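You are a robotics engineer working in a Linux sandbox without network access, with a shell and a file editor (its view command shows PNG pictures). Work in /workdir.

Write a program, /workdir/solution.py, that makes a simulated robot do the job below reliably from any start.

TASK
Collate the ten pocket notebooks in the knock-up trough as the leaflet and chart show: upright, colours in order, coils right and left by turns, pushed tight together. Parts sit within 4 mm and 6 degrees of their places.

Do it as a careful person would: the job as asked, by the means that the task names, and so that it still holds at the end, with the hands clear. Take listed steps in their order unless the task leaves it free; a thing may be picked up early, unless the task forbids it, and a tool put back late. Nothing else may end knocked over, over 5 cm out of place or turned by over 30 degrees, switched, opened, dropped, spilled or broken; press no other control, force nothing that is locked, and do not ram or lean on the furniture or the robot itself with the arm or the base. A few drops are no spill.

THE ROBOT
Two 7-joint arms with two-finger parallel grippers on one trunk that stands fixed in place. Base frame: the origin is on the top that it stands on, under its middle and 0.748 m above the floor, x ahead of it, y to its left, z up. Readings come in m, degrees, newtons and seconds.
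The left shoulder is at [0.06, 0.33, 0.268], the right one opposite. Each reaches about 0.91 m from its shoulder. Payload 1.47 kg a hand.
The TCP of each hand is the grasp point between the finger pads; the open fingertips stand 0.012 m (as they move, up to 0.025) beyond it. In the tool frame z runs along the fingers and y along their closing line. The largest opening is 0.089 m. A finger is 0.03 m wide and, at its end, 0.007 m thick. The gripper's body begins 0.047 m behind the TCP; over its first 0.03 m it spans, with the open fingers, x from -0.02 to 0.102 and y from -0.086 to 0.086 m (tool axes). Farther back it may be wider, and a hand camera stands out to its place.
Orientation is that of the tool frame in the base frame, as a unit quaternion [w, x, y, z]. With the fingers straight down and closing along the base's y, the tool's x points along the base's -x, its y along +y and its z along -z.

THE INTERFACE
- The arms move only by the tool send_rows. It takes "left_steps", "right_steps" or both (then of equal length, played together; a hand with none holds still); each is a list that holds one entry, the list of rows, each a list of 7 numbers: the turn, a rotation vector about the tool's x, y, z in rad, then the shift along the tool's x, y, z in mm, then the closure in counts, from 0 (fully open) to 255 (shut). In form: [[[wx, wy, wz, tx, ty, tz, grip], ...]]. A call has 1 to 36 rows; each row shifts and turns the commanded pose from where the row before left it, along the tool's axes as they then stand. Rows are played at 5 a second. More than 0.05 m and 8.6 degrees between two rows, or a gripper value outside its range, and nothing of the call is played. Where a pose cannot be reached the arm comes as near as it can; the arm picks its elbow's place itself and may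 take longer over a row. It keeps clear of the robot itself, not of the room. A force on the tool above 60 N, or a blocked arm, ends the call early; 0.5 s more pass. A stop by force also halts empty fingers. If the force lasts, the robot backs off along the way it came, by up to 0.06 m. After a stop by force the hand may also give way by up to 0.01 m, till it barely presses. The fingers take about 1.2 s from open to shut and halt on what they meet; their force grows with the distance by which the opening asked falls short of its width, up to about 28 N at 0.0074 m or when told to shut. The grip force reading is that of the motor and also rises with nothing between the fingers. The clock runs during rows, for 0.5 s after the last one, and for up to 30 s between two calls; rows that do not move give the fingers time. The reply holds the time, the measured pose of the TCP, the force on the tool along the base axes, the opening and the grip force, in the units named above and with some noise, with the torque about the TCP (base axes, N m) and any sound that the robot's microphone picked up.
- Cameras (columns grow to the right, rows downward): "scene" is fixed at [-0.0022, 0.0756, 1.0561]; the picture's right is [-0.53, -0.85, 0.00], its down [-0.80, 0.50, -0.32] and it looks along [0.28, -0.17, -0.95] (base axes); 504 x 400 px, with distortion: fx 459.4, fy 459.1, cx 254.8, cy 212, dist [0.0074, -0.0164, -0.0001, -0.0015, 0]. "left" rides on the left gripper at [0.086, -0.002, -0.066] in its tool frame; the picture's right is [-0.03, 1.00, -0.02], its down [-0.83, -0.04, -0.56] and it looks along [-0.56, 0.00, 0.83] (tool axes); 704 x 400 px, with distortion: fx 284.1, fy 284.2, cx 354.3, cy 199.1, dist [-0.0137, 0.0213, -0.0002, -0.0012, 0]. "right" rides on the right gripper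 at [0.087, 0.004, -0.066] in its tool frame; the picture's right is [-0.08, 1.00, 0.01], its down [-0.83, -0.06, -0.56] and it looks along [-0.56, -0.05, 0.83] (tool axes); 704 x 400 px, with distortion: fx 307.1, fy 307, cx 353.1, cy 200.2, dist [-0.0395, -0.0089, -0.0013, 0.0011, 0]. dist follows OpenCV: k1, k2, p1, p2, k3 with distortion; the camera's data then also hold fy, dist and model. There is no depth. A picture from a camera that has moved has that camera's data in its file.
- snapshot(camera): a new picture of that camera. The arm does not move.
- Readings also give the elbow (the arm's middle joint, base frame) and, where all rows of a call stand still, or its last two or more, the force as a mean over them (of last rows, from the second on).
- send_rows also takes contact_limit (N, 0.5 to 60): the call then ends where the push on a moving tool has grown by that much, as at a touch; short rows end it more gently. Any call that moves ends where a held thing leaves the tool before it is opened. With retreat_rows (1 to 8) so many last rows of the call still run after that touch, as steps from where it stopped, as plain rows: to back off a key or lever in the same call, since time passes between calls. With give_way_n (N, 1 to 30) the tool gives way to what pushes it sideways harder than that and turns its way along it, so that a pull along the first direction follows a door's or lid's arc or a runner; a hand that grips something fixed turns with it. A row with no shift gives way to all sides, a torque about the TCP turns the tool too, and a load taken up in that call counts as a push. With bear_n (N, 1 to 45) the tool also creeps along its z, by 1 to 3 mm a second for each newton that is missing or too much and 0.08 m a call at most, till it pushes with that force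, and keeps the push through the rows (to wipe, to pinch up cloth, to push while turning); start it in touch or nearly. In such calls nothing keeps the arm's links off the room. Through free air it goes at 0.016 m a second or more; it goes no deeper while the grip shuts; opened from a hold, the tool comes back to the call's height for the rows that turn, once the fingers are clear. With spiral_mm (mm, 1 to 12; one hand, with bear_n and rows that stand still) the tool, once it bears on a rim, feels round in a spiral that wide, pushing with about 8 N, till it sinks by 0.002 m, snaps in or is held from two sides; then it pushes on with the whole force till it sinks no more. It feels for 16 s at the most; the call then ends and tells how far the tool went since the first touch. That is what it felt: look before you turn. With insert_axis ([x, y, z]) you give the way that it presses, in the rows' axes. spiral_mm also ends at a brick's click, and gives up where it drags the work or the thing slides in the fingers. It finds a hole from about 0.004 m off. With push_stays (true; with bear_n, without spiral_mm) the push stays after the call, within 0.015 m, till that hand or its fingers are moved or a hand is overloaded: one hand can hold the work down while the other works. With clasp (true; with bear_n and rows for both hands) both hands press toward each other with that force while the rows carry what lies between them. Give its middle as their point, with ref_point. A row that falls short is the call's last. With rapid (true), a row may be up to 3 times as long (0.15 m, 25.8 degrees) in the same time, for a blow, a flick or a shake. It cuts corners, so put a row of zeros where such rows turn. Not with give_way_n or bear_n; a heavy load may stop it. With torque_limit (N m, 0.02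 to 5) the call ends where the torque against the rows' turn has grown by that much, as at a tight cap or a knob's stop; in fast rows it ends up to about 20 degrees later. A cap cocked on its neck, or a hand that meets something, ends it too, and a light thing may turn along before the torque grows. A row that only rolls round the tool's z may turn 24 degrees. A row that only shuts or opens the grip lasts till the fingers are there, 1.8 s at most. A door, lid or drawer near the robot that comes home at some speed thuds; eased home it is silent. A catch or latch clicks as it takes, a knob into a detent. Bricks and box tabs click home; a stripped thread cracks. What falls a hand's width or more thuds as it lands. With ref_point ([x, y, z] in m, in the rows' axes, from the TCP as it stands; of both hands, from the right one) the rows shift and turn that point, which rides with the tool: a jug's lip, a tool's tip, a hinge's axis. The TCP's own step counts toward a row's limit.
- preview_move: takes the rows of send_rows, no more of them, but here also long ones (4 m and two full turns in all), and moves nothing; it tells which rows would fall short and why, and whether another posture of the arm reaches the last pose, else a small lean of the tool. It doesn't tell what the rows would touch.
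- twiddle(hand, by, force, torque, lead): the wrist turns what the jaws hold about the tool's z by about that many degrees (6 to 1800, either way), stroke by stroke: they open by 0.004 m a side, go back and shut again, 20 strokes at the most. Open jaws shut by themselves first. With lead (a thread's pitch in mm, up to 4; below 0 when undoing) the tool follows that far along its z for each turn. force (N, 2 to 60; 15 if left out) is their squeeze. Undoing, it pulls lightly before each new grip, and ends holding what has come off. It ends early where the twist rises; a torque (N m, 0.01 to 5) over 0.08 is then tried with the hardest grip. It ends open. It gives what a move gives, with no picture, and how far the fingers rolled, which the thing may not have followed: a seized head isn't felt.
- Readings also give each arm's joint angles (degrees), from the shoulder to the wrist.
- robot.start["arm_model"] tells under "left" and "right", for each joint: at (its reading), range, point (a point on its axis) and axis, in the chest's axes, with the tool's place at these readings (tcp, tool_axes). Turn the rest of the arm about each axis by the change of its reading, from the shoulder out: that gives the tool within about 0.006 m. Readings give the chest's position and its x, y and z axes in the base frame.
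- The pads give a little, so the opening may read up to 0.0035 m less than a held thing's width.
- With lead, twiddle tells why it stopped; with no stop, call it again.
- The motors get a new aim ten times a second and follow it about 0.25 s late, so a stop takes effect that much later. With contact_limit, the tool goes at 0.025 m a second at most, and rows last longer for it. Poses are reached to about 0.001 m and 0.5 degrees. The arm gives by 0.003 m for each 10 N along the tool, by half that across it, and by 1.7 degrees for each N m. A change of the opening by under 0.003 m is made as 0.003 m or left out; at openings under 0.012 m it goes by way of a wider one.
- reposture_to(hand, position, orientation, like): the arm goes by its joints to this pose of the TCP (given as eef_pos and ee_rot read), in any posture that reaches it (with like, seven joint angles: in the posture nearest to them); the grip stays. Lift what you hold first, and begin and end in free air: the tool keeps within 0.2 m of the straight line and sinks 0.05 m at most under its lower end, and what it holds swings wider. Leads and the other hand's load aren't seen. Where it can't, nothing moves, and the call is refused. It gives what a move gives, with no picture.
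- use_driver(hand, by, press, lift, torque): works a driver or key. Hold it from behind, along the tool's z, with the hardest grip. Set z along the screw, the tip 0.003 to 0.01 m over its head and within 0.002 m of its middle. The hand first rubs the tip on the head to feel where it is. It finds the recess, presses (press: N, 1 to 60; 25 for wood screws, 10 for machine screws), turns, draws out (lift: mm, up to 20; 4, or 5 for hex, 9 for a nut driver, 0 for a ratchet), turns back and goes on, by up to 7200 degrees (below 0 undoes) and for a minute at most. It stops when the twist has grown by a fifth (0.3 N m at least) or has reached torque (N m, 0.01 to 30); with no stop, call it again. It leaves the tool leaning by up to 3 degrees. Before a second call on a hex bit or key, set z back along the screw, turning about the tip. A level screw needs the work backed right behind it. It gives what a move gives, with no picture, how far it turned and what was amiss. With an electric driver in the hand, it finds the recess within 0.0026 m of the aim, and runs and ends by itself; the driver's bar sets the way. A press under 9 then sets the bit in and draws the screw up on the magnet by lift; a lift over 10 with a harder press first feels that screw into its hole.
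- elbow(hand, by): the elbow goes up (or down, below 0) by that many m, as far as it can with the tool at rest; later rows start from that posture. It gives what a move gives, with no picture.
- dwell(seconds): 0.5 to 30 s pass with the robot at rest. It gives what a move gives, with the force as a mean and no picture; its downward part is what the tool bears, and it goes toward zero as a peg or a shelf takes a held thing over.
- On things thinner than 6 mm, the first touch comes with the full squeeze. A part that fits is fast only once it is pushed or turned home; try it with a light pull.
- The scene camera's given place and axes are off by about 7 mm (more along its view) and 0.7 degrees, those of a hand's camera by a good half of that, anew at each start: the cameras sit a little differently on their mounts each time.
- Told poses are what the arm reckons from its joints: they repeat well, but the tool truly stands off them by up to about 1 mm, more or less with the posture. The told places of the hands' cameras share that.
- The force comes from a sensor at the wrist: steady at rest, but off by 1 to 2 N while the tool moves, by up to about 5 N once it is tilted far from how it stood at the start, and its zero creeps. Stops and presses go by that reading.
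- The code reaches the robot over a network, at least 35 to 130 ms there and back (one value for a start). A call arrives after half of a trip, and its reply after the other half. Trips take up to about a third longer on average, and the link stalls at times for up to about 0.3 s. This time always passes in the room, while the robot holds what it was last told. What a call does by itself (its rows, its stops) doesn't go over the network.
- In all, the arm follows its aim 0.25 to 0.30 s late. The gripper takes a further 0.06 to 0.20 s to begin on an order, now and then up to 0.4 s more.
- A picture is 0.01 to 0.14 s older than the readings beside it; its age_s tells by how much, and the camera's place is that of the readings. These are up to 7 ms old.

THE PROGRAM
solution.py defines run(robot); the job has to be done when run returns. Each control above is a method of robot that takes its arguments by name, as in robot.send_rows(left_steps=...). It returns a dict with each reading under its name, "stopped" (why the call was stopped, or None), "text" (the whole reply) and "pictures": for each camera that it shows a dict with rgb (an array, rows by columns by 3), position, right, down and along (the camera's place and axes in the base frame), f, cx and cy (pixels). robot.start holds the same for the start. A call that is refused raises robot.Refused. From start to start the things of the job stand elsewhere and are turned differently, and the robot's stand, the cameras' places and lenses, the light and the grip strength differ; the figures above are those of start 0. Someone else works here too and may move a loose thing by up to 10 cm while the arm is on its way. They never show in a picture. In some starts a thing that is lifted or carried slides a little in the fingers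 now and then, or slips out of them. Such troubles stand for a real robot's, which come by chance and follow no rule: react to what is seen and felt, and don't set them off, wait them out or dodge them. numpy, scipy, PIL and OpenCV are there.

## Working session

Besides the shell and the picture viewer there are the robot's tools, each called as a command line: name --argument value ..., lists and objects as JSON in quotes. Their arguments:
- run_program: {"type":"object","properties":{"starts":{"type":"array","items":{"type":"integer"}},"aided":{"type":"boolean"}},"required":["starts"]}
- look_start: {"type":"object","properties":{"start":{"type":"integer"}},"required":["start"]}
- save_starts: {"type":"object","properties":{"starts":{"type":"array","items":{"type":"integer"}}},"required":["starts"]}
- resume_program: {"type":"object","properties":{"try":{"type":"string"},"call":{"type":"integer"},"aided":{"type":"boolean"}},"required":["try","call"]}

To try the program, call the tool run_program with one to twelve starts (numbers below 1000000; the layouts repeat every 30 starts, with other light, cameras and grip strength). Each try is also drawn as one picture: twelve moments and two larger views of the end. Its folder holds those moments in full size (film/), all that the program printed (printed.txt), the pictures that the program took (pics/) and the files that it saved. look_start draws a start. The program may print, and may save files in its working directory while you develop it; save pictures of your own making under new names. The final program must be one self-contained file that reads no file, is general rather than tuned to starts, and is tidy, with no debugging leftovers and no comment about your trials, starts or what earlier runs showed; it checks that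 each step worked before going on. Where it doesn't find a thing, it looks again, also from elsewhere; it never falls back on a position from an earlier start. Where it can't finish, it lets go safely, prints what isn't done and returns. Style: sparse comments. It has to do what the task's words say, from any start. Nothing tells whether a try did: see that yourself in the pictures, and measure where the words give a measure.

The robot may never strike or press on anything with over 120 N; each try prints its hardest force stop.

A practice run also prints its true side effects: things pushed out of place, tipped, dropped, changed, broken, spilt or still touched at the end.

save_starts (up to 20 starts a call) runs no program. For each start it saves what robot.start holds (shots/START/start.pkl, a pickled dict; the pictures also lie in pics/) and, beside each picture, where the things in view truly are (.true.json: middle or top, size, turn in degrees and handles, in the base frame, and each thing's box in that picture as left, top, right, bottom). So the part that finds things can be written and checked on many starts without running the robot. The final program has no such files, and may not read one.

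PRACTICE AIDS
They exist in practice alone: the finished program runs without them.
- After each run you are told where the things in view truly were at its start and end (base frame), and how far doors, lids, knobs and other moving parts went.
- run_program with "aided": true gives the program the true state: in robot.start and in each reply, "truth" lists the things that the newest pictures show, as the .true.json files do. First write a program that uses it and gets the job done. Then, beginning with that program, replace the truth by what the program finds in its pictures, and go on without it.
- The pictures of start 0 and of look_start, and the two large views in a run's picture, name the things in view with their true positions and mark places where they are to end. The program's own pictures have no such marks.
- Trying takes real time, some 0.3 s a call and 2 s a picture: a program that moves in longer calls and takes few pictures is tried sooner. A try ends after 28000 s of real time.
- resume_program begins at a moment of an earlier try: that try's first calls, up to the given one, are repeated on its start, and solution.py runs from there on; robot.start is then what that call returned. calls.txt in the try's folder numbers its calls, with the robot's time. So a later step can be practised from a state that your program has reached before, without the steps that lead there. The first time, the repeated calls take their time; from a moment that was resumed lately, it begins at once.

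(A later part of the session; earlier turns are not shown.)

```bash
cd /workdir && cat src/c_vision.py src/e_search.py
```

```text
# ---------------------------------------------------------------- pictures

Edges = collections.namedtuple("Edges", "owner spots across offset weight border")


def hue_and_saturation(rgb):
    rgb = np.asarray(rgb, np.float32)
    hsv = cv2.cvtColor(rgb.reshape(-1, 1, 3), cv2.COLOR_RGB2HSV).reshape(rgb.shape)
    return hsv[..., 0], hsv[..., 1] * hsv[..., 2] / (hsv[..., 2] + 8)


def hue_gap(a, b):
    return np.abs((a - b + 180) % 360 - 180)


def sample(image, pixels):
    flat = np.asarray(pixels, np.float32).reshape(-1, 2)
    padded = np.vstack([flat, np.zeros((1024 - len(flat) % 1024, 2), np.float32)])
    values = cv2.remap(image, padded.reshape(-1, 1024, 2), None, cv2.INTER_LINEAR,
                       borderMode=cv2.BORDER_REPLICATE)
    return values.reshape(len(padded), -1)[:len(flat)].reshape(pixels.shape[:-1] + image.shape[2:])


def camera_pose(data):
    axes = np.array([data["right"], data["down"], data["along"]]).T
    return frame(data["position"], Rotation.from_matrix(axes).as_matrix())


def white_of(data):
    """The colour cast: the usual colour of the palest pixels."""
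    rgb = cv2.blur(np.asarray(data["rgb"], np.float32), (5, 5))[::4, ::4].reshape(-1, 3)
    rgb = rgb[rgb.min(1) >= np.percentile(rgb.min(1), 60)]
    return np.median(rgb / rgb.mean(1, keepdims=True), 0)


class Picture:
    """A hand camera's picture, freed of distortion; `free` is where no finger is in it."""

    def __init__(self, data, tool, opening, mount_error, white):
        self.told = camera_pose(data)
        self.pose = self.told @ mount_error
        self.focal = np.array([data["f"], data.get("fy", data["f"])])
        self.centre = np.array([data["cx"], data["cy"]])
        rgb = np.asarray(data["rgb"], np.float32)
        self.size = np.array(rgb.shape[1::-1])
        k = np.array([[self.focal[0], 0, self.centre[0]], [0, self.focal[1], self.centre[1]], [0, 0, 1]])
        maps = cv2.initUndistortRectifyMap(k, np.array(data.get("dist", [0] * 5), float), None, k,
                                           rgb.shape[1::-1], cv2.CV_32FC1)
        rgb = np.clip(cv2.remap(rgb, *maps, cv2.INTER_CUBIC, borderMode=cv2.BORDER_REPLICATE), 0, 255)
        self.rgb = rgb / np.float32(white)
        self.brightness = np.percentile(self.rgb[::4, ::4].min(2), 80)
        self.hue, self.saturation = hue_and_saturation(cv2.GaussianBlur(self.rgb, (0, 0), 0.7))
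        self.tone = cv2.GaussianBlur(np.log(self.rgb + 0.3 * self.rgb.mean()), (0, 0), 0.6)
        free = cv2.remap(np.ones(rgb.shape[:2], np.uint8), *maps, cv2.INTER_NEAREST)
        for box in finger_boxes(tool, opening):
            cv2.fillConvexPoly(free, cv2.convexHull(self.project(box.skin(1)).astype(np.int32)), 0)
        self.free = cv2.erode(free, np.ones((9, 9), np.uint8), borderValue=0).astype(np.float32)

    @property
    def eye(self):
        return self.pose[:3, 3]

    def project(self, points, pose=None):
        pose = self.pose if pose is None else pose
        p = (points - pose[:3, 3]) @ pose[:3, :3]
        return p[..., :2] / np.maximum(p[..., 2:], 0.005) * self.focal + self.centre

    def rays(self, pixels):
        flat = (pixels - self.centre) / self.focal
        return unit(flat @ self.pose[:3, :2].T + self.pose[:3, 2])

    def sees(self, points, boxes, grow=-0.0004):
        seen = sample(self.free, self.project(points)) > 0.5
        for box in boxes:
            seen[seen] = box.hit(self.eye, points[seen] - self.eye, grow) > 1
        return seen

    def cast(self, pixels, boxes):
        """For each pixel: the distance to the nearest box, its index and whether it is coloured there."""
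        rays = self.rays(pixels)
        depths = np.array([box.hit(self.eye, rays) for box in boxes])
        depth, index = np.minimum(depths.min(0), 9), depths.argmin(0)
        coloured = np.zeros(len(pixels))
        for i, box in enumerate(boxes):
            mine = (index == i) & (depth < 9)
            if box.kind == WOOD:
                coloured[mine] = 1
            elif box.kind == COVER:
                spots = box.local(self.eye + rays[mine] * depth[mine, None])
                coloured[mine] = np.abs(spots[:, 0]) > box.half[0] - 1e-6
        return depth, index, coloured

    def find_edges(self, targets, boxes, reach):
        """Look up to `reach` pixels across the targets' visible edges for where they show.

        A wide search takes only borders of coloured against grey, the right way round.
        """
        edges = [box.edges(0.007) for box in targets]
        owner = np.repeat(np.arange(len(targets)), [len(spots) for spots, _ in edges])
        spots, directions = map(np.vstack, zip(*edges))
        seen = self.sees(on_boxes(targets, owner, spots), boxes)
        owner, spots, directions = owner[seen], spots[seen], directions[seen]
        at = self.project(on_boxes(targets, owner, spots))
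        along = unit(self.project(on_boxes(targets, owner, spots + 0.01 * directions)) - at)
        across = along[:, ::-1] * [1, -1]
        contrast = self.cast(at + 0.7 * across, boxes)[2] - self.cast(at - 0.7 * across, boxes)[2]
        offsets = np.arange(-reach - 1.5, reach + 1.6, 0.5)
        line = at[:, None] + offsets[:, None] * across[:, None]

        def slopes(image):
            profile = np.mean([sample(image, line + d * along[:, None]) for d in (-2, 0, 2)], 0)
            return profile[:, 4:] - profile[:, :-4]

        slope = np.maximum(1.5 * contrast[:, None] * slopes(np.minimum(self.saturation, 0.6)), 0)
        if reach <= 3:
            slope = norm(slopes(self.tone), axis=2) * np.where(contrast[:, None], np.minimum(slope / 0.05, 1), 0.6)
        before, middle, after, offsets = slope[:, :-2], slope[:, 1:-1], slope[:, 2:], offsets[3:-3]
        peaks = middle * (middle >= before) * (middle > after)
        best = np.arange(len(at)), np.argmax(peaks * np.exp(-(offsets / reach) ** 2), 1)
        bend = np.minimum(before[best] - 2 * middle[best] + after[best], -1e-6)
        offset = offsets[best[1]] + 0.25 * (before[best] - after[best]) / bend * (peaks[best] > 0)
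        weight = np.clip((peaks[best] - 0.04) / 0.12, 0, 1)
        return Edges(owner, spots, across, offset, weight, contrast != 0)


def fit(pictures, model, others, start, spread, reaches):
    """Fit x so that the boxes of `model(x)` lie on the pictures' edges.

    `model` gives the boxes and the cameras' poses; `spread` is how far x is apt to lie from zero.
    Also gives the share of the coloured borders that then show where they should.
    """
    x = np.array(start, float)
    for reach in reaches:
        targets, cameras = model(x)
        for picture, camera in zip(pictures, cameras):
            picture.pose = camera
        found = [picture.find_edges(targets, targets + others, reach) for picture in pictures]
        edges = Edges(*map(np.concatenate, zip(*found)))

        def places(x):
            boxes, cameras = model(x)
            return np.sum(edges.across * np.vstack([p.project(on_boxes(boxes, e.owner, e.spots), camera)
                                                    for p, e, camera in zip(pictures, found, cameras)]), 1)

        slopes = (np.array([places(x + d) for d in np.eye(len(x)) * 1e-6]) - places(x)) / 1e-6
        stiffness, change = np.diag(1 / np.square(spread)), np.zeros(len(x))
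        for _ in range(8):
            trust = edges.weight / ((reach / 3) ** 2 + (edges.offset - change @ slopes) ** 2)
            change = np.linalg.solve(slopes * trust @ slopes.T + stiffness,
                                     slopes * trust @ edges.offset - stiffness @ x)
        x += change
    shown = (edges.weight > 0.3) & (np.abs(edges.offset) < 1.5)
    return x, shown[edges.border].sum() / max(edges.border.sum(), 12)


# ---------------------------------------------------------------- finding the bench

def resized(points, factor):
    """Points in the bench's frame, once racks and trough have grown about their own middles."""
    anchors = np.clip(np.round(points[:, 1:2] / RACK_Y), -1, 1) * RACK_Y * Y
    return anchors + factor * (points - anchors)


def guess_bench(picture):
    """Lay the model's coloured parts on the picture's, on ever finer grids."""
    colour = np.clip(picture.saturation * 8 - 2.4, -1, 1) * picture.free
    pixels = lattice(*[np.arange(4, n, 7.0) for n in picture.size])
    ahead = picture.rays(picture.centre)
    bench = Bench(frame(picture.eye - 0.75 * ahead * picture.eye[2] / ahead[2]), 1.0)
    bench = Bench(frame(bench.pose[:3, 3] * (1, 1, 0)), 1.0)
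    for step, count, factors in ((0.02, 10, [1]), (0.008, 6, (0.95, 1, 1.05)), (0.003, 4, (0.97, 1, 1.03))):
        books = [bench.pages(bench.slot(i)) for i in range(10)]
        depth, _, coloured = picture.cast(pixels, bench.fixtures + books + bench.room)
        points = apply(inv(bench.pose), picture.eye + depth[:, None] * picture.rays(pixels))
        near = np.all(np.abs(points) < (0.145, 0.33, 0.15), axis=1)
        blurred = cv2.GaussianBlur(colour, (0, 0), 250 * step)
        ticks = np.arange(-count, count + 1) * step
        shifts = lattice(ticks, ticks, [0])
        guesses = []
        for yaw, factor in itertools.product(ticks * 250, factors):
            pose = bench.pose @ turn(Z, yaw)
            spots = picture.project(shifts[:, None] + apply(pose, resized(points[near], factor)))
            scores = sample(blurred, spots) @ (2 * coloured[near] - 1)
            guesses.append((scores.max(), frame(shifts[scores.argmax()]) @ pose, bench.scale * factor))
        bench = Bench(*max(guesses, key=lambda g: g[0])[1:])
    return bench


def fit_bench(pictures, guess, reaches):
    """Fit the bench's pose and scale, the error of the camera's mount and each notebook's lean."""
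    def bench_at(x):
        return Bench(guess.pose @ nudge([*x[:3], 0, 0, x[3]]), guess.scale + x[4])

    def model(x):
        bench = bench_at(x)
        books = [bench.pages(bench.slot(i, lean)) for i, lean in enumerate(x[11:])]
        return bench.fixtures + books, [picture.told @ nudge(x[5:11]) for picture in pictures]

    spread = [0.05, 0.05, 0.004, 0.1, 0.05] + [0.002] * 6 + [1] * 10
    x, support = fit(pictures, model, guess.room, np.zeros(21), spread, reaches)
    return bench_at(x), nudge(x[5:11]), x[11:], support


def fit_notebook(pictures, bench, pose, others, reaches):
    def model(x):
        return [bench.pages(pose @ nudge(x))], [picture.pose for picture in pictures]

    x, support = fit(pictures, model, others, np.zeros(6), [0.002] * 3 + [0.04] * 3, reaches)
    return pose @ nudge(x), support


# ---------------------------------------------------------------- a notebook astray

class Search:
    """Looks for one notebook by its hues, in pictures of a scene that is otherwise known."""

    def __init__(self, pictures, bench, hues, boxes):
        self.pictures, self.bench, self.boxes = pictures, bench, boxes
        hue, saturation = lattice(np.arange(2, 360, 4), np.arange(0.05, 1, 0.1)).T
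        cover = np.exp(-0.5 * (hue_gap(hue[:, None], hues).min(1) / (16 - 9 * saturation)) ** 2)
        cover *= np.clip(saturation - 0.2, 0, 0.6)
        cover = 0.85 * cover / cover.sum() + 0.15 * (saturation < 0.2) / np.sum(saturation < 0.2)
        self.evidence, self.depth = zip(*[self.weigh(picture, cover) for picture in pictures])
        self.spots = lattice([0], np.linspace(-35, 32, 8), np.linspace(-57, 57, 12)) * bench.mm

    def weigh(self, picture, cover):
        """Per second pixel: the log odds of the cover against what should show there, and its distance."""
        rows, columns = picture.hue[::2, ::2].shape
        depth, index, _ = picture.cast(2.0 * lattice(range(rows), range(columns))[:, ::-1], self.boxes)
        bins = (picture.hue // 4 % 90 * 10 + picture.saturation * 10)[::2, ::2].astype(int).ravel()
        kinds = [box.kind for box in self.boxes]
        groups = np.array([i if kind == COVER else kinds.index(kind) for i, kind in enumerate(kinds)])[index]
        usual = np.zeros((rows, columns))
        for group in np.unique(groups):
            mine = groups == group
            shares = np.bincount(bins[mine], minlength=len(cover)) / mine.sum()
            if kinds[group] not in (COVER, WOOD, "boards"):
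                shares = np.tile((0.8, 0.15, 0.04, 0.01, 0, 0, 0, 0, 0, 0), 90) / 90
            near = cv2.dilate(mine.reshape(rows, columns).astype(np.uint8), np.ones((3, 3)))
            usual = np.maximum(usual, near * shares[bins].reshape(rows, columns))
        odds = np.log((cover[bins].reshape(rows, columns) + 0.0003) / (usual + 0.0003))
        return (np.float32(np.clip(odds, -2, 2) * picture.free[::2, ::2]), np.float32(depth.reshape(rows, columns)))

    def at(self, view, points):
        picture = self.pictures[view]
        pixels = picture.project(points) / 2
        return sample(self.evidence[view], pixels) * (
            norm(points - picture.eye, axis=-1) < sample(self.depth[view], pixels) + 0.004)

    def score(self, poses):
        """The evidence on each pose's covers, as a mean over the pictures."""
        total = 0
        flat = self.spots @ poses[:, :3, :3].transpose(0, 2, 1) + poses[:, None, :3, 3]
        for view, picture in enumerate(self.pictures):
            sight = picture.eye - poses[:, :3, 3]
            area = np.sum(sight * poses[:, :3, 0], 1) / np.maximum(norm(sight, axis=1), 0.15) ** 3 * 0.09
            points = flat + np.sign(area)[:, None, None] * poses[:, None, :3, 0] * self.bench.thick / 2
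            total = total + np.abs(area) * self.at(view, points).mean(1)
        return total / len(self.pictures)

    def best_pose(self, middles):
        """Breed poses from the likeliest of these middles, then fit the best to the edges."""
        random, count = np.random.default_rng(0), 1500
        votes = sum(self.at(view, middles) for view in range(len(self.pictures)))
        poses = np.tile(np.eye(4), (3 * count, 1, 1))
        poses[:, :3, 3] = random.choice(middles[np.argsort(-votes)[:150]], len(poses))
        poses[:, :3, :3] = Rotation.from_quat(random.normal(size=(len(poses), 4))).as_matrix()
        for spread, kept in zip(np.geomspace(0.012, 0.001, 24), np.geomspace(300, 20, 24).astype(int)):
            best = poses[np.argsort(-self.score(poses))[:kept]]
            steps = random.normal(size=(count, 6)) * spread * random.uniform(0.2, 1.2, (count, 1))
            steps[::10, 3] = random.uniform(-0.1, 0.1, count // 10)
            changes = np.tile(np.eye(4), (count, 1, 1))
            changes[:, :3, 3], changes[:, :3, :3] = steps[:, :3], Rotation.from_rotvec(18 * steps[:, 3:]).as_matrix()
            poses = np.vstack([best, random.choice(best, count) @ changes])
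        return self.refine(best[0], (7, 5, 4, 3, 2, 2))

    def refine(self, pose, reaches=(5, 4, 3, 2, 2)):
        """The pose fitted to the edges and turned the right way round, or None if nothing is there."""
        pose, self.support = fit_notebook(self.pictures, self.bench, pose, self.boxes, reaches)
        if self.score(pose[None])[0] < 0.02:
            return None
        middle = frame(-1.6 * self.bench.mm * Y)
        return max((pose @ middle @ turn(axis, 180) @ inv(middle) for axis in (0 * X, X, Y, Z)), key=self.marks)

    def marks(self, pose):
        """How well the title on the front, the label on the back and the coil bear this pose out."""
        heights = np.arange(-56.0, 56.1, 1.5)
        total = coil_evidence(self.pictures, self.bench, pose, self.boxes)
        for picture in self.pictures:
            square = unit(picture.eye - pose[:3, 3]) @ pose[:3, 0]
            mark = 0.5 * (np.abs(heights - 38) < 10) if square > 0 else 0.3 * (np.abs(heights - 47.5) < 2.5)
            spots = lattice([4 * np.sign(square)], np.arange(-14, 13, 2), heights)
            points = apply(pose, spots * self.bench.mm)
            seen = picture.sees(points, self.boxes, 0.001).reshape(-1, len(heights)).all(0)
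            rgb = sample(picture.rgb, picture.project(points)).reshape(-1, len(heights), 3).mean(0)
            if seen.sum() > 10:
                pale = rgb.min(1) / rgb.max(1)
                total += square ** 2 * np.sum((mark * (2 * (pale - np.percentile(pale[seen], 30)) - mark))[seen])
        return total
```

```bash
cd /workdir && cat src/f_arm.py src/g_plan.py
```

```text
# ---------------------------------------------------------------- the arms

OPEN, SHUT = 0.0887, 0.0
PARKED = np.array([35.0, 0, 0, 25, 0, 115, 0])


class Mishap(Exception):
    """A step did not work; the job goes on after a new look."""


class Stuck(Exception):
    """The job cannot be finished."""


class Arm:
    """One arm. `book` is what it holds, and `grasp` the tool's pose in that notebook's frame."""

    def __init__(self, robot, side):
        self.robot, self.side = robot, side
        start, model = robot.start, robot.start["arm_model"][side]
        chest = frame(start["chest position"], np.transpose(start["chest axes"]))
        self.points, self.axes = apply(chest, model["point"]), unit(model["axis"] @ chest[:3, :3].T)
        self.zero, self.limits = np.array(model["at"]), np.array(model["range"]) + (4, -4)
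        self.flange = chest @ frame(model["tcp"], np.transpose(model["tool_axes"]))
        self.book = self.grasp = None
        self.asked = OPEN
        self.read(start)
        self.camera = inv(self.tool) @ camera_pose(start["pictures"][side])

    def read(self, reply):
        w, *xyz = reply[self.side + "_ee_rot"]
        self.tool = frame(reply[self.side + "_eef_pos"], Rotation.from_quat([*xyz, w]).as_matrix())
        self.joints = np.array(reply[self.side + "_joint angles"], float)
        self.opening = reply[self.side + "_opening"]

    def chain(self, joints):
        """A point on each joint's axis, the axes and the tool's pose."""
        moved, points, axes = np.eye(4), [], []
        for point, axis, angle in zip(self.points, self.axes, joints - self.zero):
            points.append(apply(moved, point))
            axes.append(moved[:3, :3] @ axis)
            step = turn(axis, angle)
            step[:3, 3] = point - step[:3, :3] @ point
            moved = moved @ step
        return np.array(points), np.array(axes), moved @ self.flange

    def solve(self, tool, joints):
        """Joint angles near `joints`, the third one kept, that give this pose; or None."""
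        joints, used = np.array(joints, float), [0, 1, 3, 4, 5, 6]
        for _ in range(20):
            points, axes, now = self.chain(joints)
            error = np.r_[tool[:3, 3] - now[:3, 3], cv2.Rodrigues(tool[:3, :3] @ now[:3, :3].T)[0][:, 0]]
            if norm(error) < 0.0003:
                joints = (joints + 180) % 360 - 180
                return joints if np.all((self.limits[:, 0] < joints) & (joints < self.limits[:, 1])) else None
            slopes = np.hstack([np.cross(axes, now[:3, 3] - points), axes])[used]
            step = np.linalg.solve(slopes @ slopes.T + 1e-4 * np.eye(6), slopes @ error)
            joints[used] += np.degrees(step) / max(1, np.abs(step).max() / 0.5)
        return None

    def postures(self, tool):
        """Joint angles that give this pose, with the elbow upright first."""
        outward = tool[:3, 3] - 0.25 * tool[:3, 2] - self.points[0]
        heading = np.degrees(np.arctan2(outward[1], outward[0])) * self.axes[0, 2]
        for swivel in (0, 35, -35):
            seed = np.array([heading - swivel, -10, swivel, 115, 0, 70, 0])
            wrist = inv(self.chain(seed)[2]) @ tool
            roll = np.degrees(np.arctan2(wrist[1, 0] - wrist[0, 1], wrist[0, 0] + wrist[1, 1]))
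            seed[6] = roll * (self.axes[6] @ self.flange[:3, 2])
            joints = self.solve(tool, seed)
            if joints is not None:
                yield joints

    def limbs(self, joints):
        """Pillar, upper arm, forearm and wrist, each as two ends and a radius."""
        points, _, tool = self.chain(joints)
        shoulder, elbow, wrist = points[[0, 3, 5]]
        return [(shoulder * (1, 1, 0), shoulder, 0.05), (shoulder, elbow, 0.08), (elbow, wrist, 0.065),
                (apply(tool, -0.25 * Z), apply(tool, -0.15 * Z), 0.05)]

    def boxes(self, joints, opening):
        boxes = [Box("robot", facing(a, b - a, X + Y / 99), (0, 0), (0, 0), (0, norm(b - a)), radius)
                 for a, b, radius in self.limbs(joints)]
        tool = self.chain(joints)[2]
        return boxes + body_boxes(tool) + finger_boxes(tool, opening)

    def clearance(self, joints, boxes):
        """How far the limbs stay from the boxes."""
        limbs = self.limbs(joints)[1:]
        balls = np.vstack([np.linspace(a, b, 7) for a, b, _ in limbs])
        return clearance(balls, boxes, np.repeat([r for *_, r in limbs], 7))

    def rows(self, poses, step):
        counts = np.interp(self.asked, (0, 0.012, 0.0227, 0.0369, 0.054, OPEN), (255, 220, 190, 150, 100, 0))
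        way = [self.tool]
        for pose in poses:
            way += between(way[-1], pose, step)
        changes = [difference(a, b) for a, b in zip(way, way[1:])]
        return [np.r_[spin, 1000 * shift].round(6).tolist() + [round(counts)] for shift, spin in changes]

    def follow(self, reply, may_touch=False):
        """Take in a move's reply; True if the move ended at a touch."""
        self.read(reply)
        stopped = reply["stopped"] or ""
        if self.book and self.asked == SHUT and ("left the tool" in stopped or self.opening < 0.003):
            self.book.sure, self.book = False, None
            raise Mishap("a notebook slipped out of the fingers")
        if stopped and not may_touch:
            raise Mishap(stopped)
        return bool(stopped)

    def can_move(self, *poses):
        text = self.robot.preview_move(**{self.side + "_steps": [self.rows(poses, 0.04)[:36]]})["text"]
        return "every row is in reach" in text

    def move(self, *poses, step=0.04, **options):
        """Go through the poses in straight lines; True if the move ended at a touch."""
        rows = self.rows(poses, step)
        for i in range(0, len(rows), 36):
            reply = self.robot.send_rows(**{self.side + "_steps": [rows[i:i + 36]]}, **options)
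            if self.follow(reply, "contact_limit" in options):
                return True
        return False

    def jaws(self, opening):
        if opening != self.asked:
            self.asked = opening
            self.move(self.tool)

    def swing(self, tool, joints):
        """Go to the pose by the joints; False if the robot refuses."""
        *xyz, w = Rotation.from_matrix(tool[:3, :3]).as_quat().tolist()
        try:
            self.follow(self.robot.reposture_to(hand=self.side, position=tool[:3, 3].tolist(),
                                                orientation=[w, *xyz], like=joints.tolist()))
        except self.robot.Refused:
            return False
        return True


# ---------------------------------------------------------------- planning moves

Grasp = collections.namedtuple("Grasp", "cost tool width opening")
MAST = Box("robot", np.eye(4), (-0.15, 0.03), (-0.035, 0.035), (0, 0.9))


def grasps_for(bench):
    """Ways to hold a notebook, best first: by the covers at its rim, or across its width."""
    book, grasps = bench.notebook(np.eye(4)), []
    rim = [(y, z) for y, z in lattice((-1, 0, 1), (-1, -0.5, 0, 0.5, 1)) if y or abs(z) == 1]
    for lean, flip in itertools.product(range(-165, 181, 15), (1, -1)):
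        for (y, z), inset, opening in itertools.product(rim, (0.012, 0.003), (0.0227, 0.015)):
            pad = (0, y, z) * (book.half - inset)
            tool = facing(pad, apply(turn(X, lean), -Z), flip * X) @ frame(-0.014 * Z)
            if book.distance(apply(tool, -0.022 * Z)) > 0:
                cost = abs(lean) / 45 + abs(y) + 1 - z + (inset < 0.01) + (opening < 0.02) / 2
                grasps.append(Grasp(cost, tool, bench.thick, opening))
        approach = apply(turn(Y, lean), -Z)
        for z, beyond in itertools.product((-0.04, -0.02, 0, 0.02), (0.008, -0.0018)):
            if abs(approach[0]) > (0.45 if beyond > 0 else 0.95):
                depth = np.sign(approach[0]) * (book.half[0] + beyond - 0.015 * abs(approach[2]))
                tool = facing((depth, 0, z), approach, flip * Y) @ frame(-fingertip(bench.wide - 0.002) * Z)
                cost = 4 + abs(approach[2]) + abs(z + 0.005) * 20 + (beyond < 0)
                grasps.append(Grasp(cost, tool, bench.wide, min(OPEN, bench.wide + 0.012)))
    return sorted([g for g in grasps if clearance(apply(g.tool, hand_skin(g.opening)), [book]) > 0.0005],
                  key=lambda g: g.cost)


class Notebook:
    """`sure` is False while it may lie elsewhere than at `pose`."""

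    def __init__(self, pose, hues):
        self.pose, self.hues, self.sure = pose, hues, True


class Workplace:
    """What is known of the bench, and how the arms get about without touching it."""

    def __init__(self, robot):
        self.robot = robot
        self.right, self.left = Arm(robot, "right"), Arm(robot, "left")
        self.bench, self.books = None, []
        self.mount_error, self.white = np.eye(4), None

    def other(self, arm):
        return self.left if arm is self.right else self.right

    def things(self, *but):
        books = [self.bench.notebook(book.pose) for book in self.books if book.sure and book not in but]
        return self.bench.fixtures + self.bench.room + books

    def obstacles(self, arm, *but):
        other = self.other(arm)
        return self.things(arm.book, *but) + other.boxes(other.joints, other.opening) + [MAST]

    def hand_room(self, tool, opening, boxes):
        return clearance(apply(tool, hand_skin(round(opening, 3))), boxes)

    def load_room(self, pose, boxes):
        return clearance(self.bench.notebook(pose).skin(0.009), boxes)

    def room_at(self, arm, joints, boxes):
        tool = arm.chain(joints)[2]
        all_boxes = boxes + arm.boxes(joints, arm.opening)[:1]
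        load = self.load_room(tool @ inv(arm.grasp), all_boxes) if arm.book else 1
        return min(arm.clearance(joints, boxes), self.hand_room(tool, arm.opening, all_boxes), load)

    def swings_clear(self, arm, stops):
        boxes = self.obstacles(arm)
        margin = min(0.01, self.room_at(arm, stops[0], boxes) - 0.002)
        return all(self.room_at(arm, joints, boxes) > margin for a, b in zip(stops, stops[1:])
                   for joints in np.linspace(a, b, int(norm((b - a) * (3, 3, 3, 3, 2, 2, 1)) / 10) + 2)[1:])

    def go(self, arm, tool, joints):
        """Swing to a pose through free air, if need be by way of higher ones. False if there is no way."""
        def raised(joints):
            higher = arm.solve(frame(0.1 * Z) @ arm.chain(joints)[2], joints)
            return [] if higher is None else [higher]

        up, down = raised(arm.joints), raised(joints)
        for detour in ([], down, up, up + down, up + [PARKED] + down):
            if (self.swings_clear(arm, [arm.joints, *detour, joints])
                    and all(arm.swing(arm.chain(stop)[2], stop) for stop in detour) and arm.swing(tool, joints)):
                return True
        return False

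    def postures_along(self, arm, way, boxes):
        """Postures at the way's first pose from which the arm can follow the rest."""
        for first in arm.postures(way[0]):
            stops = [arm.solve(tool, first) for tool in way]
            if all(stop is not None and np.abs(stop - first).max() < 70 and arm.clearance(stop, boxes) > 0.012
                   for stop in stops):
                yield first

    def get_ready(self, arm, way):
        """Go to the way's first pose so that the rest can follow."""
        return any(self.go(arm, way[0], joints) and arm.can_move(*way[1:])
                   for joints in self.postures_along(arm, way, self.obstacles(arm)))

    def park(self, arm):
        tool = arm.chain(PARKED)[2]
        if norm(arm.tool - tool) > 0.05 and not (self.bench and self.go(arm, tool, PARKED)):
            arm.move(frame(max(0.3 - arm.tool[2, 3], 0) * Z) @ arm.tool)
            arm.swing(tool, PARKED)

    def snapshot(self):
        data = self.robot.snapshot(camera="right")["pictures"]["right"]
        if self.white is None:
            self.white = white_of(data)
        return Picture(data, camera_pose(data) @ inv(self.right.camera), self.right.opening,
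                       self.mount_error, self.white)

    def look(self, eye, at, downs=(X, Y, -X, -Y)):
        """A list with the right hand's picture from `eye`, or an empty one. All in the bench's frame."""
        arm, options = self.right, []
        for down in downs:
            tool = self.bench.pose @ facing(eye, np.subtract(at, eye), down) @ inv(arm.camera)
            options += [(np.abs(joints - arm.joints).max() + 3 * abs(joints[2]) + 200 * tool[2, 2], tool, joints)
                        for joints in arm.postures(tool)]
        for _, tool, joints in sorted(options, key=lambda option: option[0]):
            if self.go(arm, tool, joints):
                return [self.snapshot()]
        return []
```

```bash
cd /workdir && cat src/h_job.py dev/harness.py dev/lib.py dev/ed.py
```

```text
# ---------------------------------------------------------------- the job

OVERVIEWS = [((0.14, -0.04, 0.46), (0.38, -0.04, 0)), ((0.16, -0.14, 0.52), (0.38, -0.18, 0)),
             ((0.18, 0.04, 0.52), (0.38, 0.12, 0))]
SURVEY = [((-0.14, 0, 0.33), (0.05, 0, 0.05), [X]), ((0.03, 0.2, 0.33), (0, 0.04, 0.04), [-Y]),
          ((0, 0, 0.33), (0, -0.1, 0.05), [-Y]), ((0.04, 0, 0.34), (0, 0, 0.05), [-X]),
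          ((0, -0.08, 0.32), (0, 0.11, 0.04), [Y])]
CHART_EYES = [(0.03, -0.08, 0.41), (0, -0.2, 0.46), (-0.03, 0, 0.42), (0.08, -0.22, 0.5)]


class Job(Workplace):
    def __init__(self, robot):
        super().__init__(robot)
        self.chart, self.pack, self.grasps = None, [], []
        self.tight = False

    def find_bench(self):
        arm = self.right
        for eye, at in OVERVIEWS:
            tool = facing(eye, np.subtract(at, eye), X) @ inv(arm.camera)
            if not any(arm.swing(tool, joints) for joints in arm.postures(tool)):
                continue
            pictures = [self.snapshot()]
            bench, _, _, support = fit_bench(pictures, guess_bench(pictures[0]), (8, 6, 4, 4))
            if support < 0.6:
                continue
            self.bench = bench
            pictures += sum((self.look(*view) for view in SURVEY), [])
            self.bench, self.mount_error, leans, support = fit_bench(pictures, bench, (12, 8, 6, 4, 4, 3, 2, 2))
            if support > 0.7 and len(pictures) > 2:
                self.grasps = grasps_for(self.bench)
                return pictures, [self.bench.slot(i, lean) for i, lean in enumerate(leans)]
        raise Stuck("the racks and the trough were not found")

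    def survey(self):
        self.park(self.left)
        pictures, poses = self.find_bench()
        self.books = [Notebook(pose, None) for pose in poses]
        charts = (read_chart(picture, self.bench) for eye in CHART_EYES
                  for picture in self.look(eye, (0.27, -0.225, 0.215), [Z]))
        self.chart = next(filter(None, charts), None)
        if not self.chart:
            raise Stuck("the chart could not be read")
        mismatch = []
        for book in self.books:
            if coil_evidence(pictures, self.bench, book.pose, self.things(book)) < 0:
                book.pose = book.pose @ turn(Z, 180)
            mismatch.append(hue_mismatch(pictures, self.bench, book.pose, self.things(book), self.chart))
        for book, index in zip(self.books, linear_sum_assignment(np.square(mismatch))[1]):
            book.hues = self.chart[index].hues

    def place(self, index, **options):
        return self.bench.place(index, self.chart[index].coil_side, **options)

    def way_down(self, grasp):
        """The tool's way into the trough, leaning off the pack to leave room for a finger."""
        seat = self.place(len(self.pack), lean=8, gap=0.003)
        return [seat @ frame(height * Z) @ grasp for height in (self.bench.high + 0.025, 0.075, 0)]

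    def can_insert(self, arm, grasp):
        way, boxes = self.way_down(grasp), self.things(*(book for book in self.books if book not in self.pack))
        return (abs(grasp[0, 1]) > 0.9 and self.hand_room(way[-1], self.bench.thick, boxes) > 0.002
                and any(True for _ in self.postures_along(arm, way, boxes + [MAST])))

    def way_in(self, tool, grasp, boxes, book):
        """The empty hand's way from free air to a grasp, or None."""
        if min(self.hand_room(tool, opening, boxes) for opening in (grasp.opening, grasp.width)) < 0.001:
            return None
        boxes, way = boxes + [self.bench.notebook(book.pose)], [tool]
        for step in range(14):
            way.append(frame(0.015 * unit((step > 2) * Z - tool[:3, 2])) @ way[-1])
            room = self.hand_room(way[-1], grasp.opening, boxes)
            if room < 0.001:
                return None
            if room > 0.02 and step > 2:
                return [way[-1], way[3], tool]
        return None

    def way_up(self, tool, grasp, boxes, book):
        """The way on which a grasped notebook comes free and rises above all else, or None."""
        lowest = apply(inv(self.bench.pose), self.bench.notebook(book.pose).skin(1))[:, 2].min()
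        at_rest = min(self.load_room(book.pose, boxes), 0)
        for direction in (Z, unit(Z - tool[:3, 2]), -tool[:3, 2], unit(Z - 2 * self.bench.pose[:3, 0])):
            out = 0.045 * direction
            top = out + max(self.bench.high + 0.025 - lowest - out[2], 0.01) * Z
            shifts = map(frame, [*np.linspace(0, out, 5)[1:], *np.linspace(out, top, 7)[1:]])
            if all(self.hand_room(shift @ tool, grasp.width, boxes) > 0.001
                   and self.load_room(shift @ book.pose, boxes) > at_rest - 0.002 for shift in shifts):
                return [frame(out) @ tool, frame(top) @ tool]
        return None

    def pick_plans(self, book, must_fit_trough):
        """Arm, grasp, way in and way up for each grasp that looks possible, best first."""
        boxes = {arm: self.things(book) + [MAST] + arm.boxes(PARKED, OPEN)[:1] + self.other(arm).boxes(PARKED, OPEN)
                 for arm in (self.right, self.left)}
        for arm, grasp in sorted(itertools.product(boxes, self.grasps),
                                 key=lambda pair: pair[1].cost + 0.45 * (pair[0] is self.left)):
            tool = book.pose @ grasp.tool
            way_in = self.way_in(tool, grasp, boxes[arm], book)
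            way_up = way_in and self.way_up(tool, grasp, boxes[arm], book)
            if (way_up and any(True for _ in self.postures_along(arm, way_in + way_up, self.things(book)))
                    and must_fit_trough == self.can_insert(arm, grasp.tool)):
                yield arm, grasp, way_in, way_up

    def pick(self, book):
        """Take the notebook and lift it; the arm that has it, or None."""
        for arm, grasp, way_in, way_up in itertools.chain(self.pick_plans(book, True), self.pick_plans(book, False)):
            self.park(self.other(arm))
            arm.jaws(grasp.opening)
            if self.get_ready(arm, way_in + way_up):
                self.grip(arm, book, grasp, way_in)
                arm.move(way_up[0], step=0.012)
                arm.move(way_up[1])
                return arm
        return None

    def grip(self, arm, book, grasp, way):
        arm.move(way[1])
        arm.move(way[2], contact_limit=8)
        if norm(difference(way[2], arm.tool)[0]) < 0.004:
            arm.jaws(SHUT)
            if -0.005 < arm.opening - grasp.width < 0.0035:
                arm.book, arm.grasp = book, grasp.tool
                return
            arm.jaws(grasp.opening)
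        arm.move(way[1], way[0], step=0.015)
        raise Mishap("a grasp missed")

    def insert(self, arm):
        """Stand the held notebook against the pack; False if it will not go in."""
        way = self.way_down(arm.grasp)
        self.park(self.other(arm))
        if not (self.can_insert(arm, arm.grasp) and self.get_ready(arm, way)):
            return False
        inward, across, _ = self.bench.trough[:3, :3].T
        up = unit(way[0][:3, 3] - way[2][:3, 3])
        for aside in (0, 0.005, -0.005):
            arm.move(frame(aside * across) @ way[1])
            arm.move(frame(aside * across - 0.005 * up) @ way[2], contact_limit=4)
            if (arm.tool - way[2])[:3, 3] @ up < 0.028:
                break
        else:
            arm.move(way[0])
            return False
        arm.move(frame(0.004 * inward + 0.001 * up) @ arm.tool, step=0.002)
        arm.jaws(0.015)
        arm.book.pose, arm.book = self.place(len(self.pack)), None
        arm.move(arm.tool @ frame(-0.04 * Z), step=0.008)
        arm.move(frame(0.05 * Z) @ arm.tool)
        return True

    def is_at(self, book, index):
        shift, spin = difference(self.place(index), book.pose)
        return np.all(np.abs(shift) < (0.003, 0.0035, 0.004)) and np.degrees(norm(spin)) < 4

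    def collate_next(self):
        index = len(self.pack)
        wanted = [book for book in self.books if book not in self.pack
                  and hue_gap(book.hues, self.chart[index].hues).max() < 8]
        book = wanted[-1]
        arm = self.pick(book)
        if not arm:
            raise Stuck("no grasp")
        if not self.insert(arm):
            raise Stuck("no insert")
        side = np.sign(self.right.tool[:3, 0] @ self.bench.pose[:3, 1])
        self.park(self.left)
        middle = apply(inv(self.bench.pose), book.pose[:3, 3])
        pictures = self.look(middle + (-0.085, 0.09 * side, 0.2), middle + 0.02 * Z)
        book.pose, support = fit_notebook(pictures, self.bench, book.pose, self.things(book), (5, 4, 3, 2, 2))
        log("placed", index, np.concatenate(difference(self.place(index), book.pose)) * 1000, support)
        book.pose = self.place(index)
        self.pack.append(book)

    def push_tight(self):
        """Press on the front cover with the shut fingers."""
        arm, trough = self.right, self.bench.trough
        spot = (-len(self.pack) * self.bench.thick, 0, 0.4 * self.bench.high)
        boxes = self.obstacles(arm, self.pack[-1])
        for lean, closing in itertools.product((40, 50), (X, -X, Y, -Y)):
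            tool = trough @ facing(spot, apply(turn(Y, -lean), -Z), closing) @ frame(-fingertip(SHUT) * Z)
            overlap = apply(inv(trough) @ tool, hand_skin(SHUT))[:, 0].max() - spot[0]
            way = [frame(trough[:3, :3] @ (x - overlap, 0, z)) @ tool for x, z in ((-0.02, 0.08), (-0.02, 0), (0.006, 0))]
            if min(self.hand_room(pose, SHUT, boxes) for pose in way[:2]) > 0.003 and self.get_ready(arm, way):
                arm.jaws(SHUT)
                touched = arm.move(way[1], way[2], step=0.004, contact_limit=6)
                slack = (way[2] - arm.tool)[:3, 3] @ trough[:3, 0] - 0.006
                log("push", lean, closing, touched, slack)
                arm.move(way[1], way[0], step=0.015)
                return touched and slack < 0.003
        return False


def run(robot):
    job = Job(robot)
    job.survey()
    while len(job.pack) < 10:
        job.collate_next()
    job.push_tight()
    job.park(job.right)


# ======== dev harness
import pickle, time, traceback
np.set_printoptions(suppress=True, precision=1, linewidth=220)
LOG = open('log.txt', 'w')
def log(*a): print(*a, file=LOG, flush=True)
JOB = []
class Proxy:
    def __init__(s, r): s.r = r; s.start = r.start; s.Refused = r.Refused; s.n = 0; s.k = 0; s.truth = None
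    def __getattr__(s, name):
        def call(**k):
            s.k += 1
            try: r = getattr(s.r, name)(**k)
            except s.Refused as e:
                log(s.k, name, k.get('hand'), np.round(k.get('like', 0)), 'REFUSED', str(e)[:150]); raise
            h = k.get('hand') or ('left' if 'left_steps' in k else 'right')
            if name == 'snapshot':
                j = JOB[0]; s.truth = r.get('truth')
                st = dict(data=r['pictures']['right'], truth=s.truth, camera=j.right.camera, opening=j.right.opening, E=j.mount_error, white=j.white,
                          bench=j.bench and (j.bench.pose, j.bench.scale), books=[(b.pose, b.hues, b.sure) for b in j.books], pack=[j.books.index(b) for b in j.pack],
                          chart=j.chart and [tuple(e) for e in j.chart], joints=(j.right.joints, j.left.joints))
                pickle.dump(st, open(f's{s.n}.pkl', 'wb')); log(s.k, 'snap', s.n); s.n += 1
            elif name == 'preview_move':
                if 'every row' not in r['text']: log(s.k, 'preview', r['text'][:200])
            else:
                j = JOB[0]; p = np.array(r[h + '_eef_pos']); p = apply(inv(j.bench.pose), p) if j.bench else p
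                log(s.k, name[:6], h[0], r['time'], (p * 1000).round(), np.round(r[h + '_joint angles']), 'F', r[h + '_ft_force'], 'o', r[h + '_opening'], (r['stopped'] or '')[:90])
            return r
        return call
_init = Job.__init__
def init(s, r): _init(s, r); JOB.append(s)
Job.__init__ = init
_run = run
def after_drop(j):
    j.right.asked = j.left.asked = 0.0227
    j.right.move(frame(max(0.25 - j.right.tool[2, 3], 0) * Z) @ j.right.tool)
    for v in SURVEY: j.look(*v)
def run(robot):
    t = time.process_time()
    try: _run(Proxy(robot))
    except Mishap as e:
        log('MISHAP', e); print('MISHAP', e); after_drop(JOB[0])
    log('cpu', time.process_time() - t)
import sys,pickle,glob,re,os
os.environ['OMP_NUM_THREADS']=os.environ['OPENBLAS_NUM_THREADS']='1'
sys.path.insert(0,'/workdir'); from mont import mont
for f in sorted(glob.glob('/workdir/src/*.py')): exec(compile(open(f).read(),f,'exec'))
np.set_printoptions(suppress=True,precision=1,linewidth=200)
def tool_of(d,h):
    q=d[h+'_ee_rot']; return frame(d[h+'_eef_pos'],Rotation.from_quat([*q[1:],q[0]]).as_matrix())
def loadpic(f,E=np.eye(4),opening=0.0887):
    d=pickle.load(open(f,'rb')); h=list(d['pictures'])[0]
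    st=pickle.load(open('/workdir/shots/%s/start.pkl'%re.search(r'start(\d+)',f)[1],'rb'))
    tool=camera_pose(d['pictures'][h])@inv(camera_pose(st['pictures'][h]))@tool_of(st,h)
    w=white_of(pickle.load(open(os.path.dirname(f)+f'/{h}0.pkl','rb'))['pictures'][h])
    p=Picture(d['pictures'][h],tool,opening,E,w); p.truth=d.get('truth'); p.tool=tool; return p
def draw(p,boxes,occl=None,sc=2,col=(0,255,0),im=None):
    if im is None:
        im=cv2.resize(np.clip(p.rgb[...,::-1]*(0.6+0.4*p.free[...,None]),0,255).astype(np.uint8),None,fx=sc,fy=sc,interpolation=cv2.INTER_CUBIC)
    for b in boxes:
        pts=apply(b.pose,b.edges(0.003)[0]*b.half); pts=pts[p.sees(pts,occl or boxes)]
        for q in (p.project(pts)+.5)*sc-.5: cv2.circle(im,tuple(np.round(q).astype(int)),0 if sc<2 else 1,col,-1)
    return im
RUNS=['007_start%d'%i for i in (0,1,2,3,4,5,6,7,8,9,10,14)]+['006_start12','006_start25','005_start13','005_start11']
def snap(run,n,E=None):
    d=pickle.load(open(f'/workdir/runs/{run}/s{n}.pkl','rb'))
    p=Picture(d['data'],camera_pose(d['data'])@inv(d['camera']),d['opening'],d['E'] if E is None else E,white_of(d['data']) if d['white'] is None else d['white']); p.d=d
    p.bench=d['bench'] and Bench(*d['bench']); p.truth=[t for t in d['truth'] or [] if t['name']=='pocket notebook']; return p
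def sub(f,*pairs):
    import glob
    f=glob.glob('/workdir/src/'+f+'_*.py')[0] if len(f)==1 else f
    s=open(f).read()
    for a,b in zip(pairs[::2],pairs[1::2]):
        if isinstance(a,tuple):
            i=s.index(a[0]); j=s.index(a[1],i+1) if a[1] else len(s); s=s[:i]+b+s[j:]
        else:
            assert a in s,(f,a); s=s.replace(a,b)
    open(f,'w').write(s)
```

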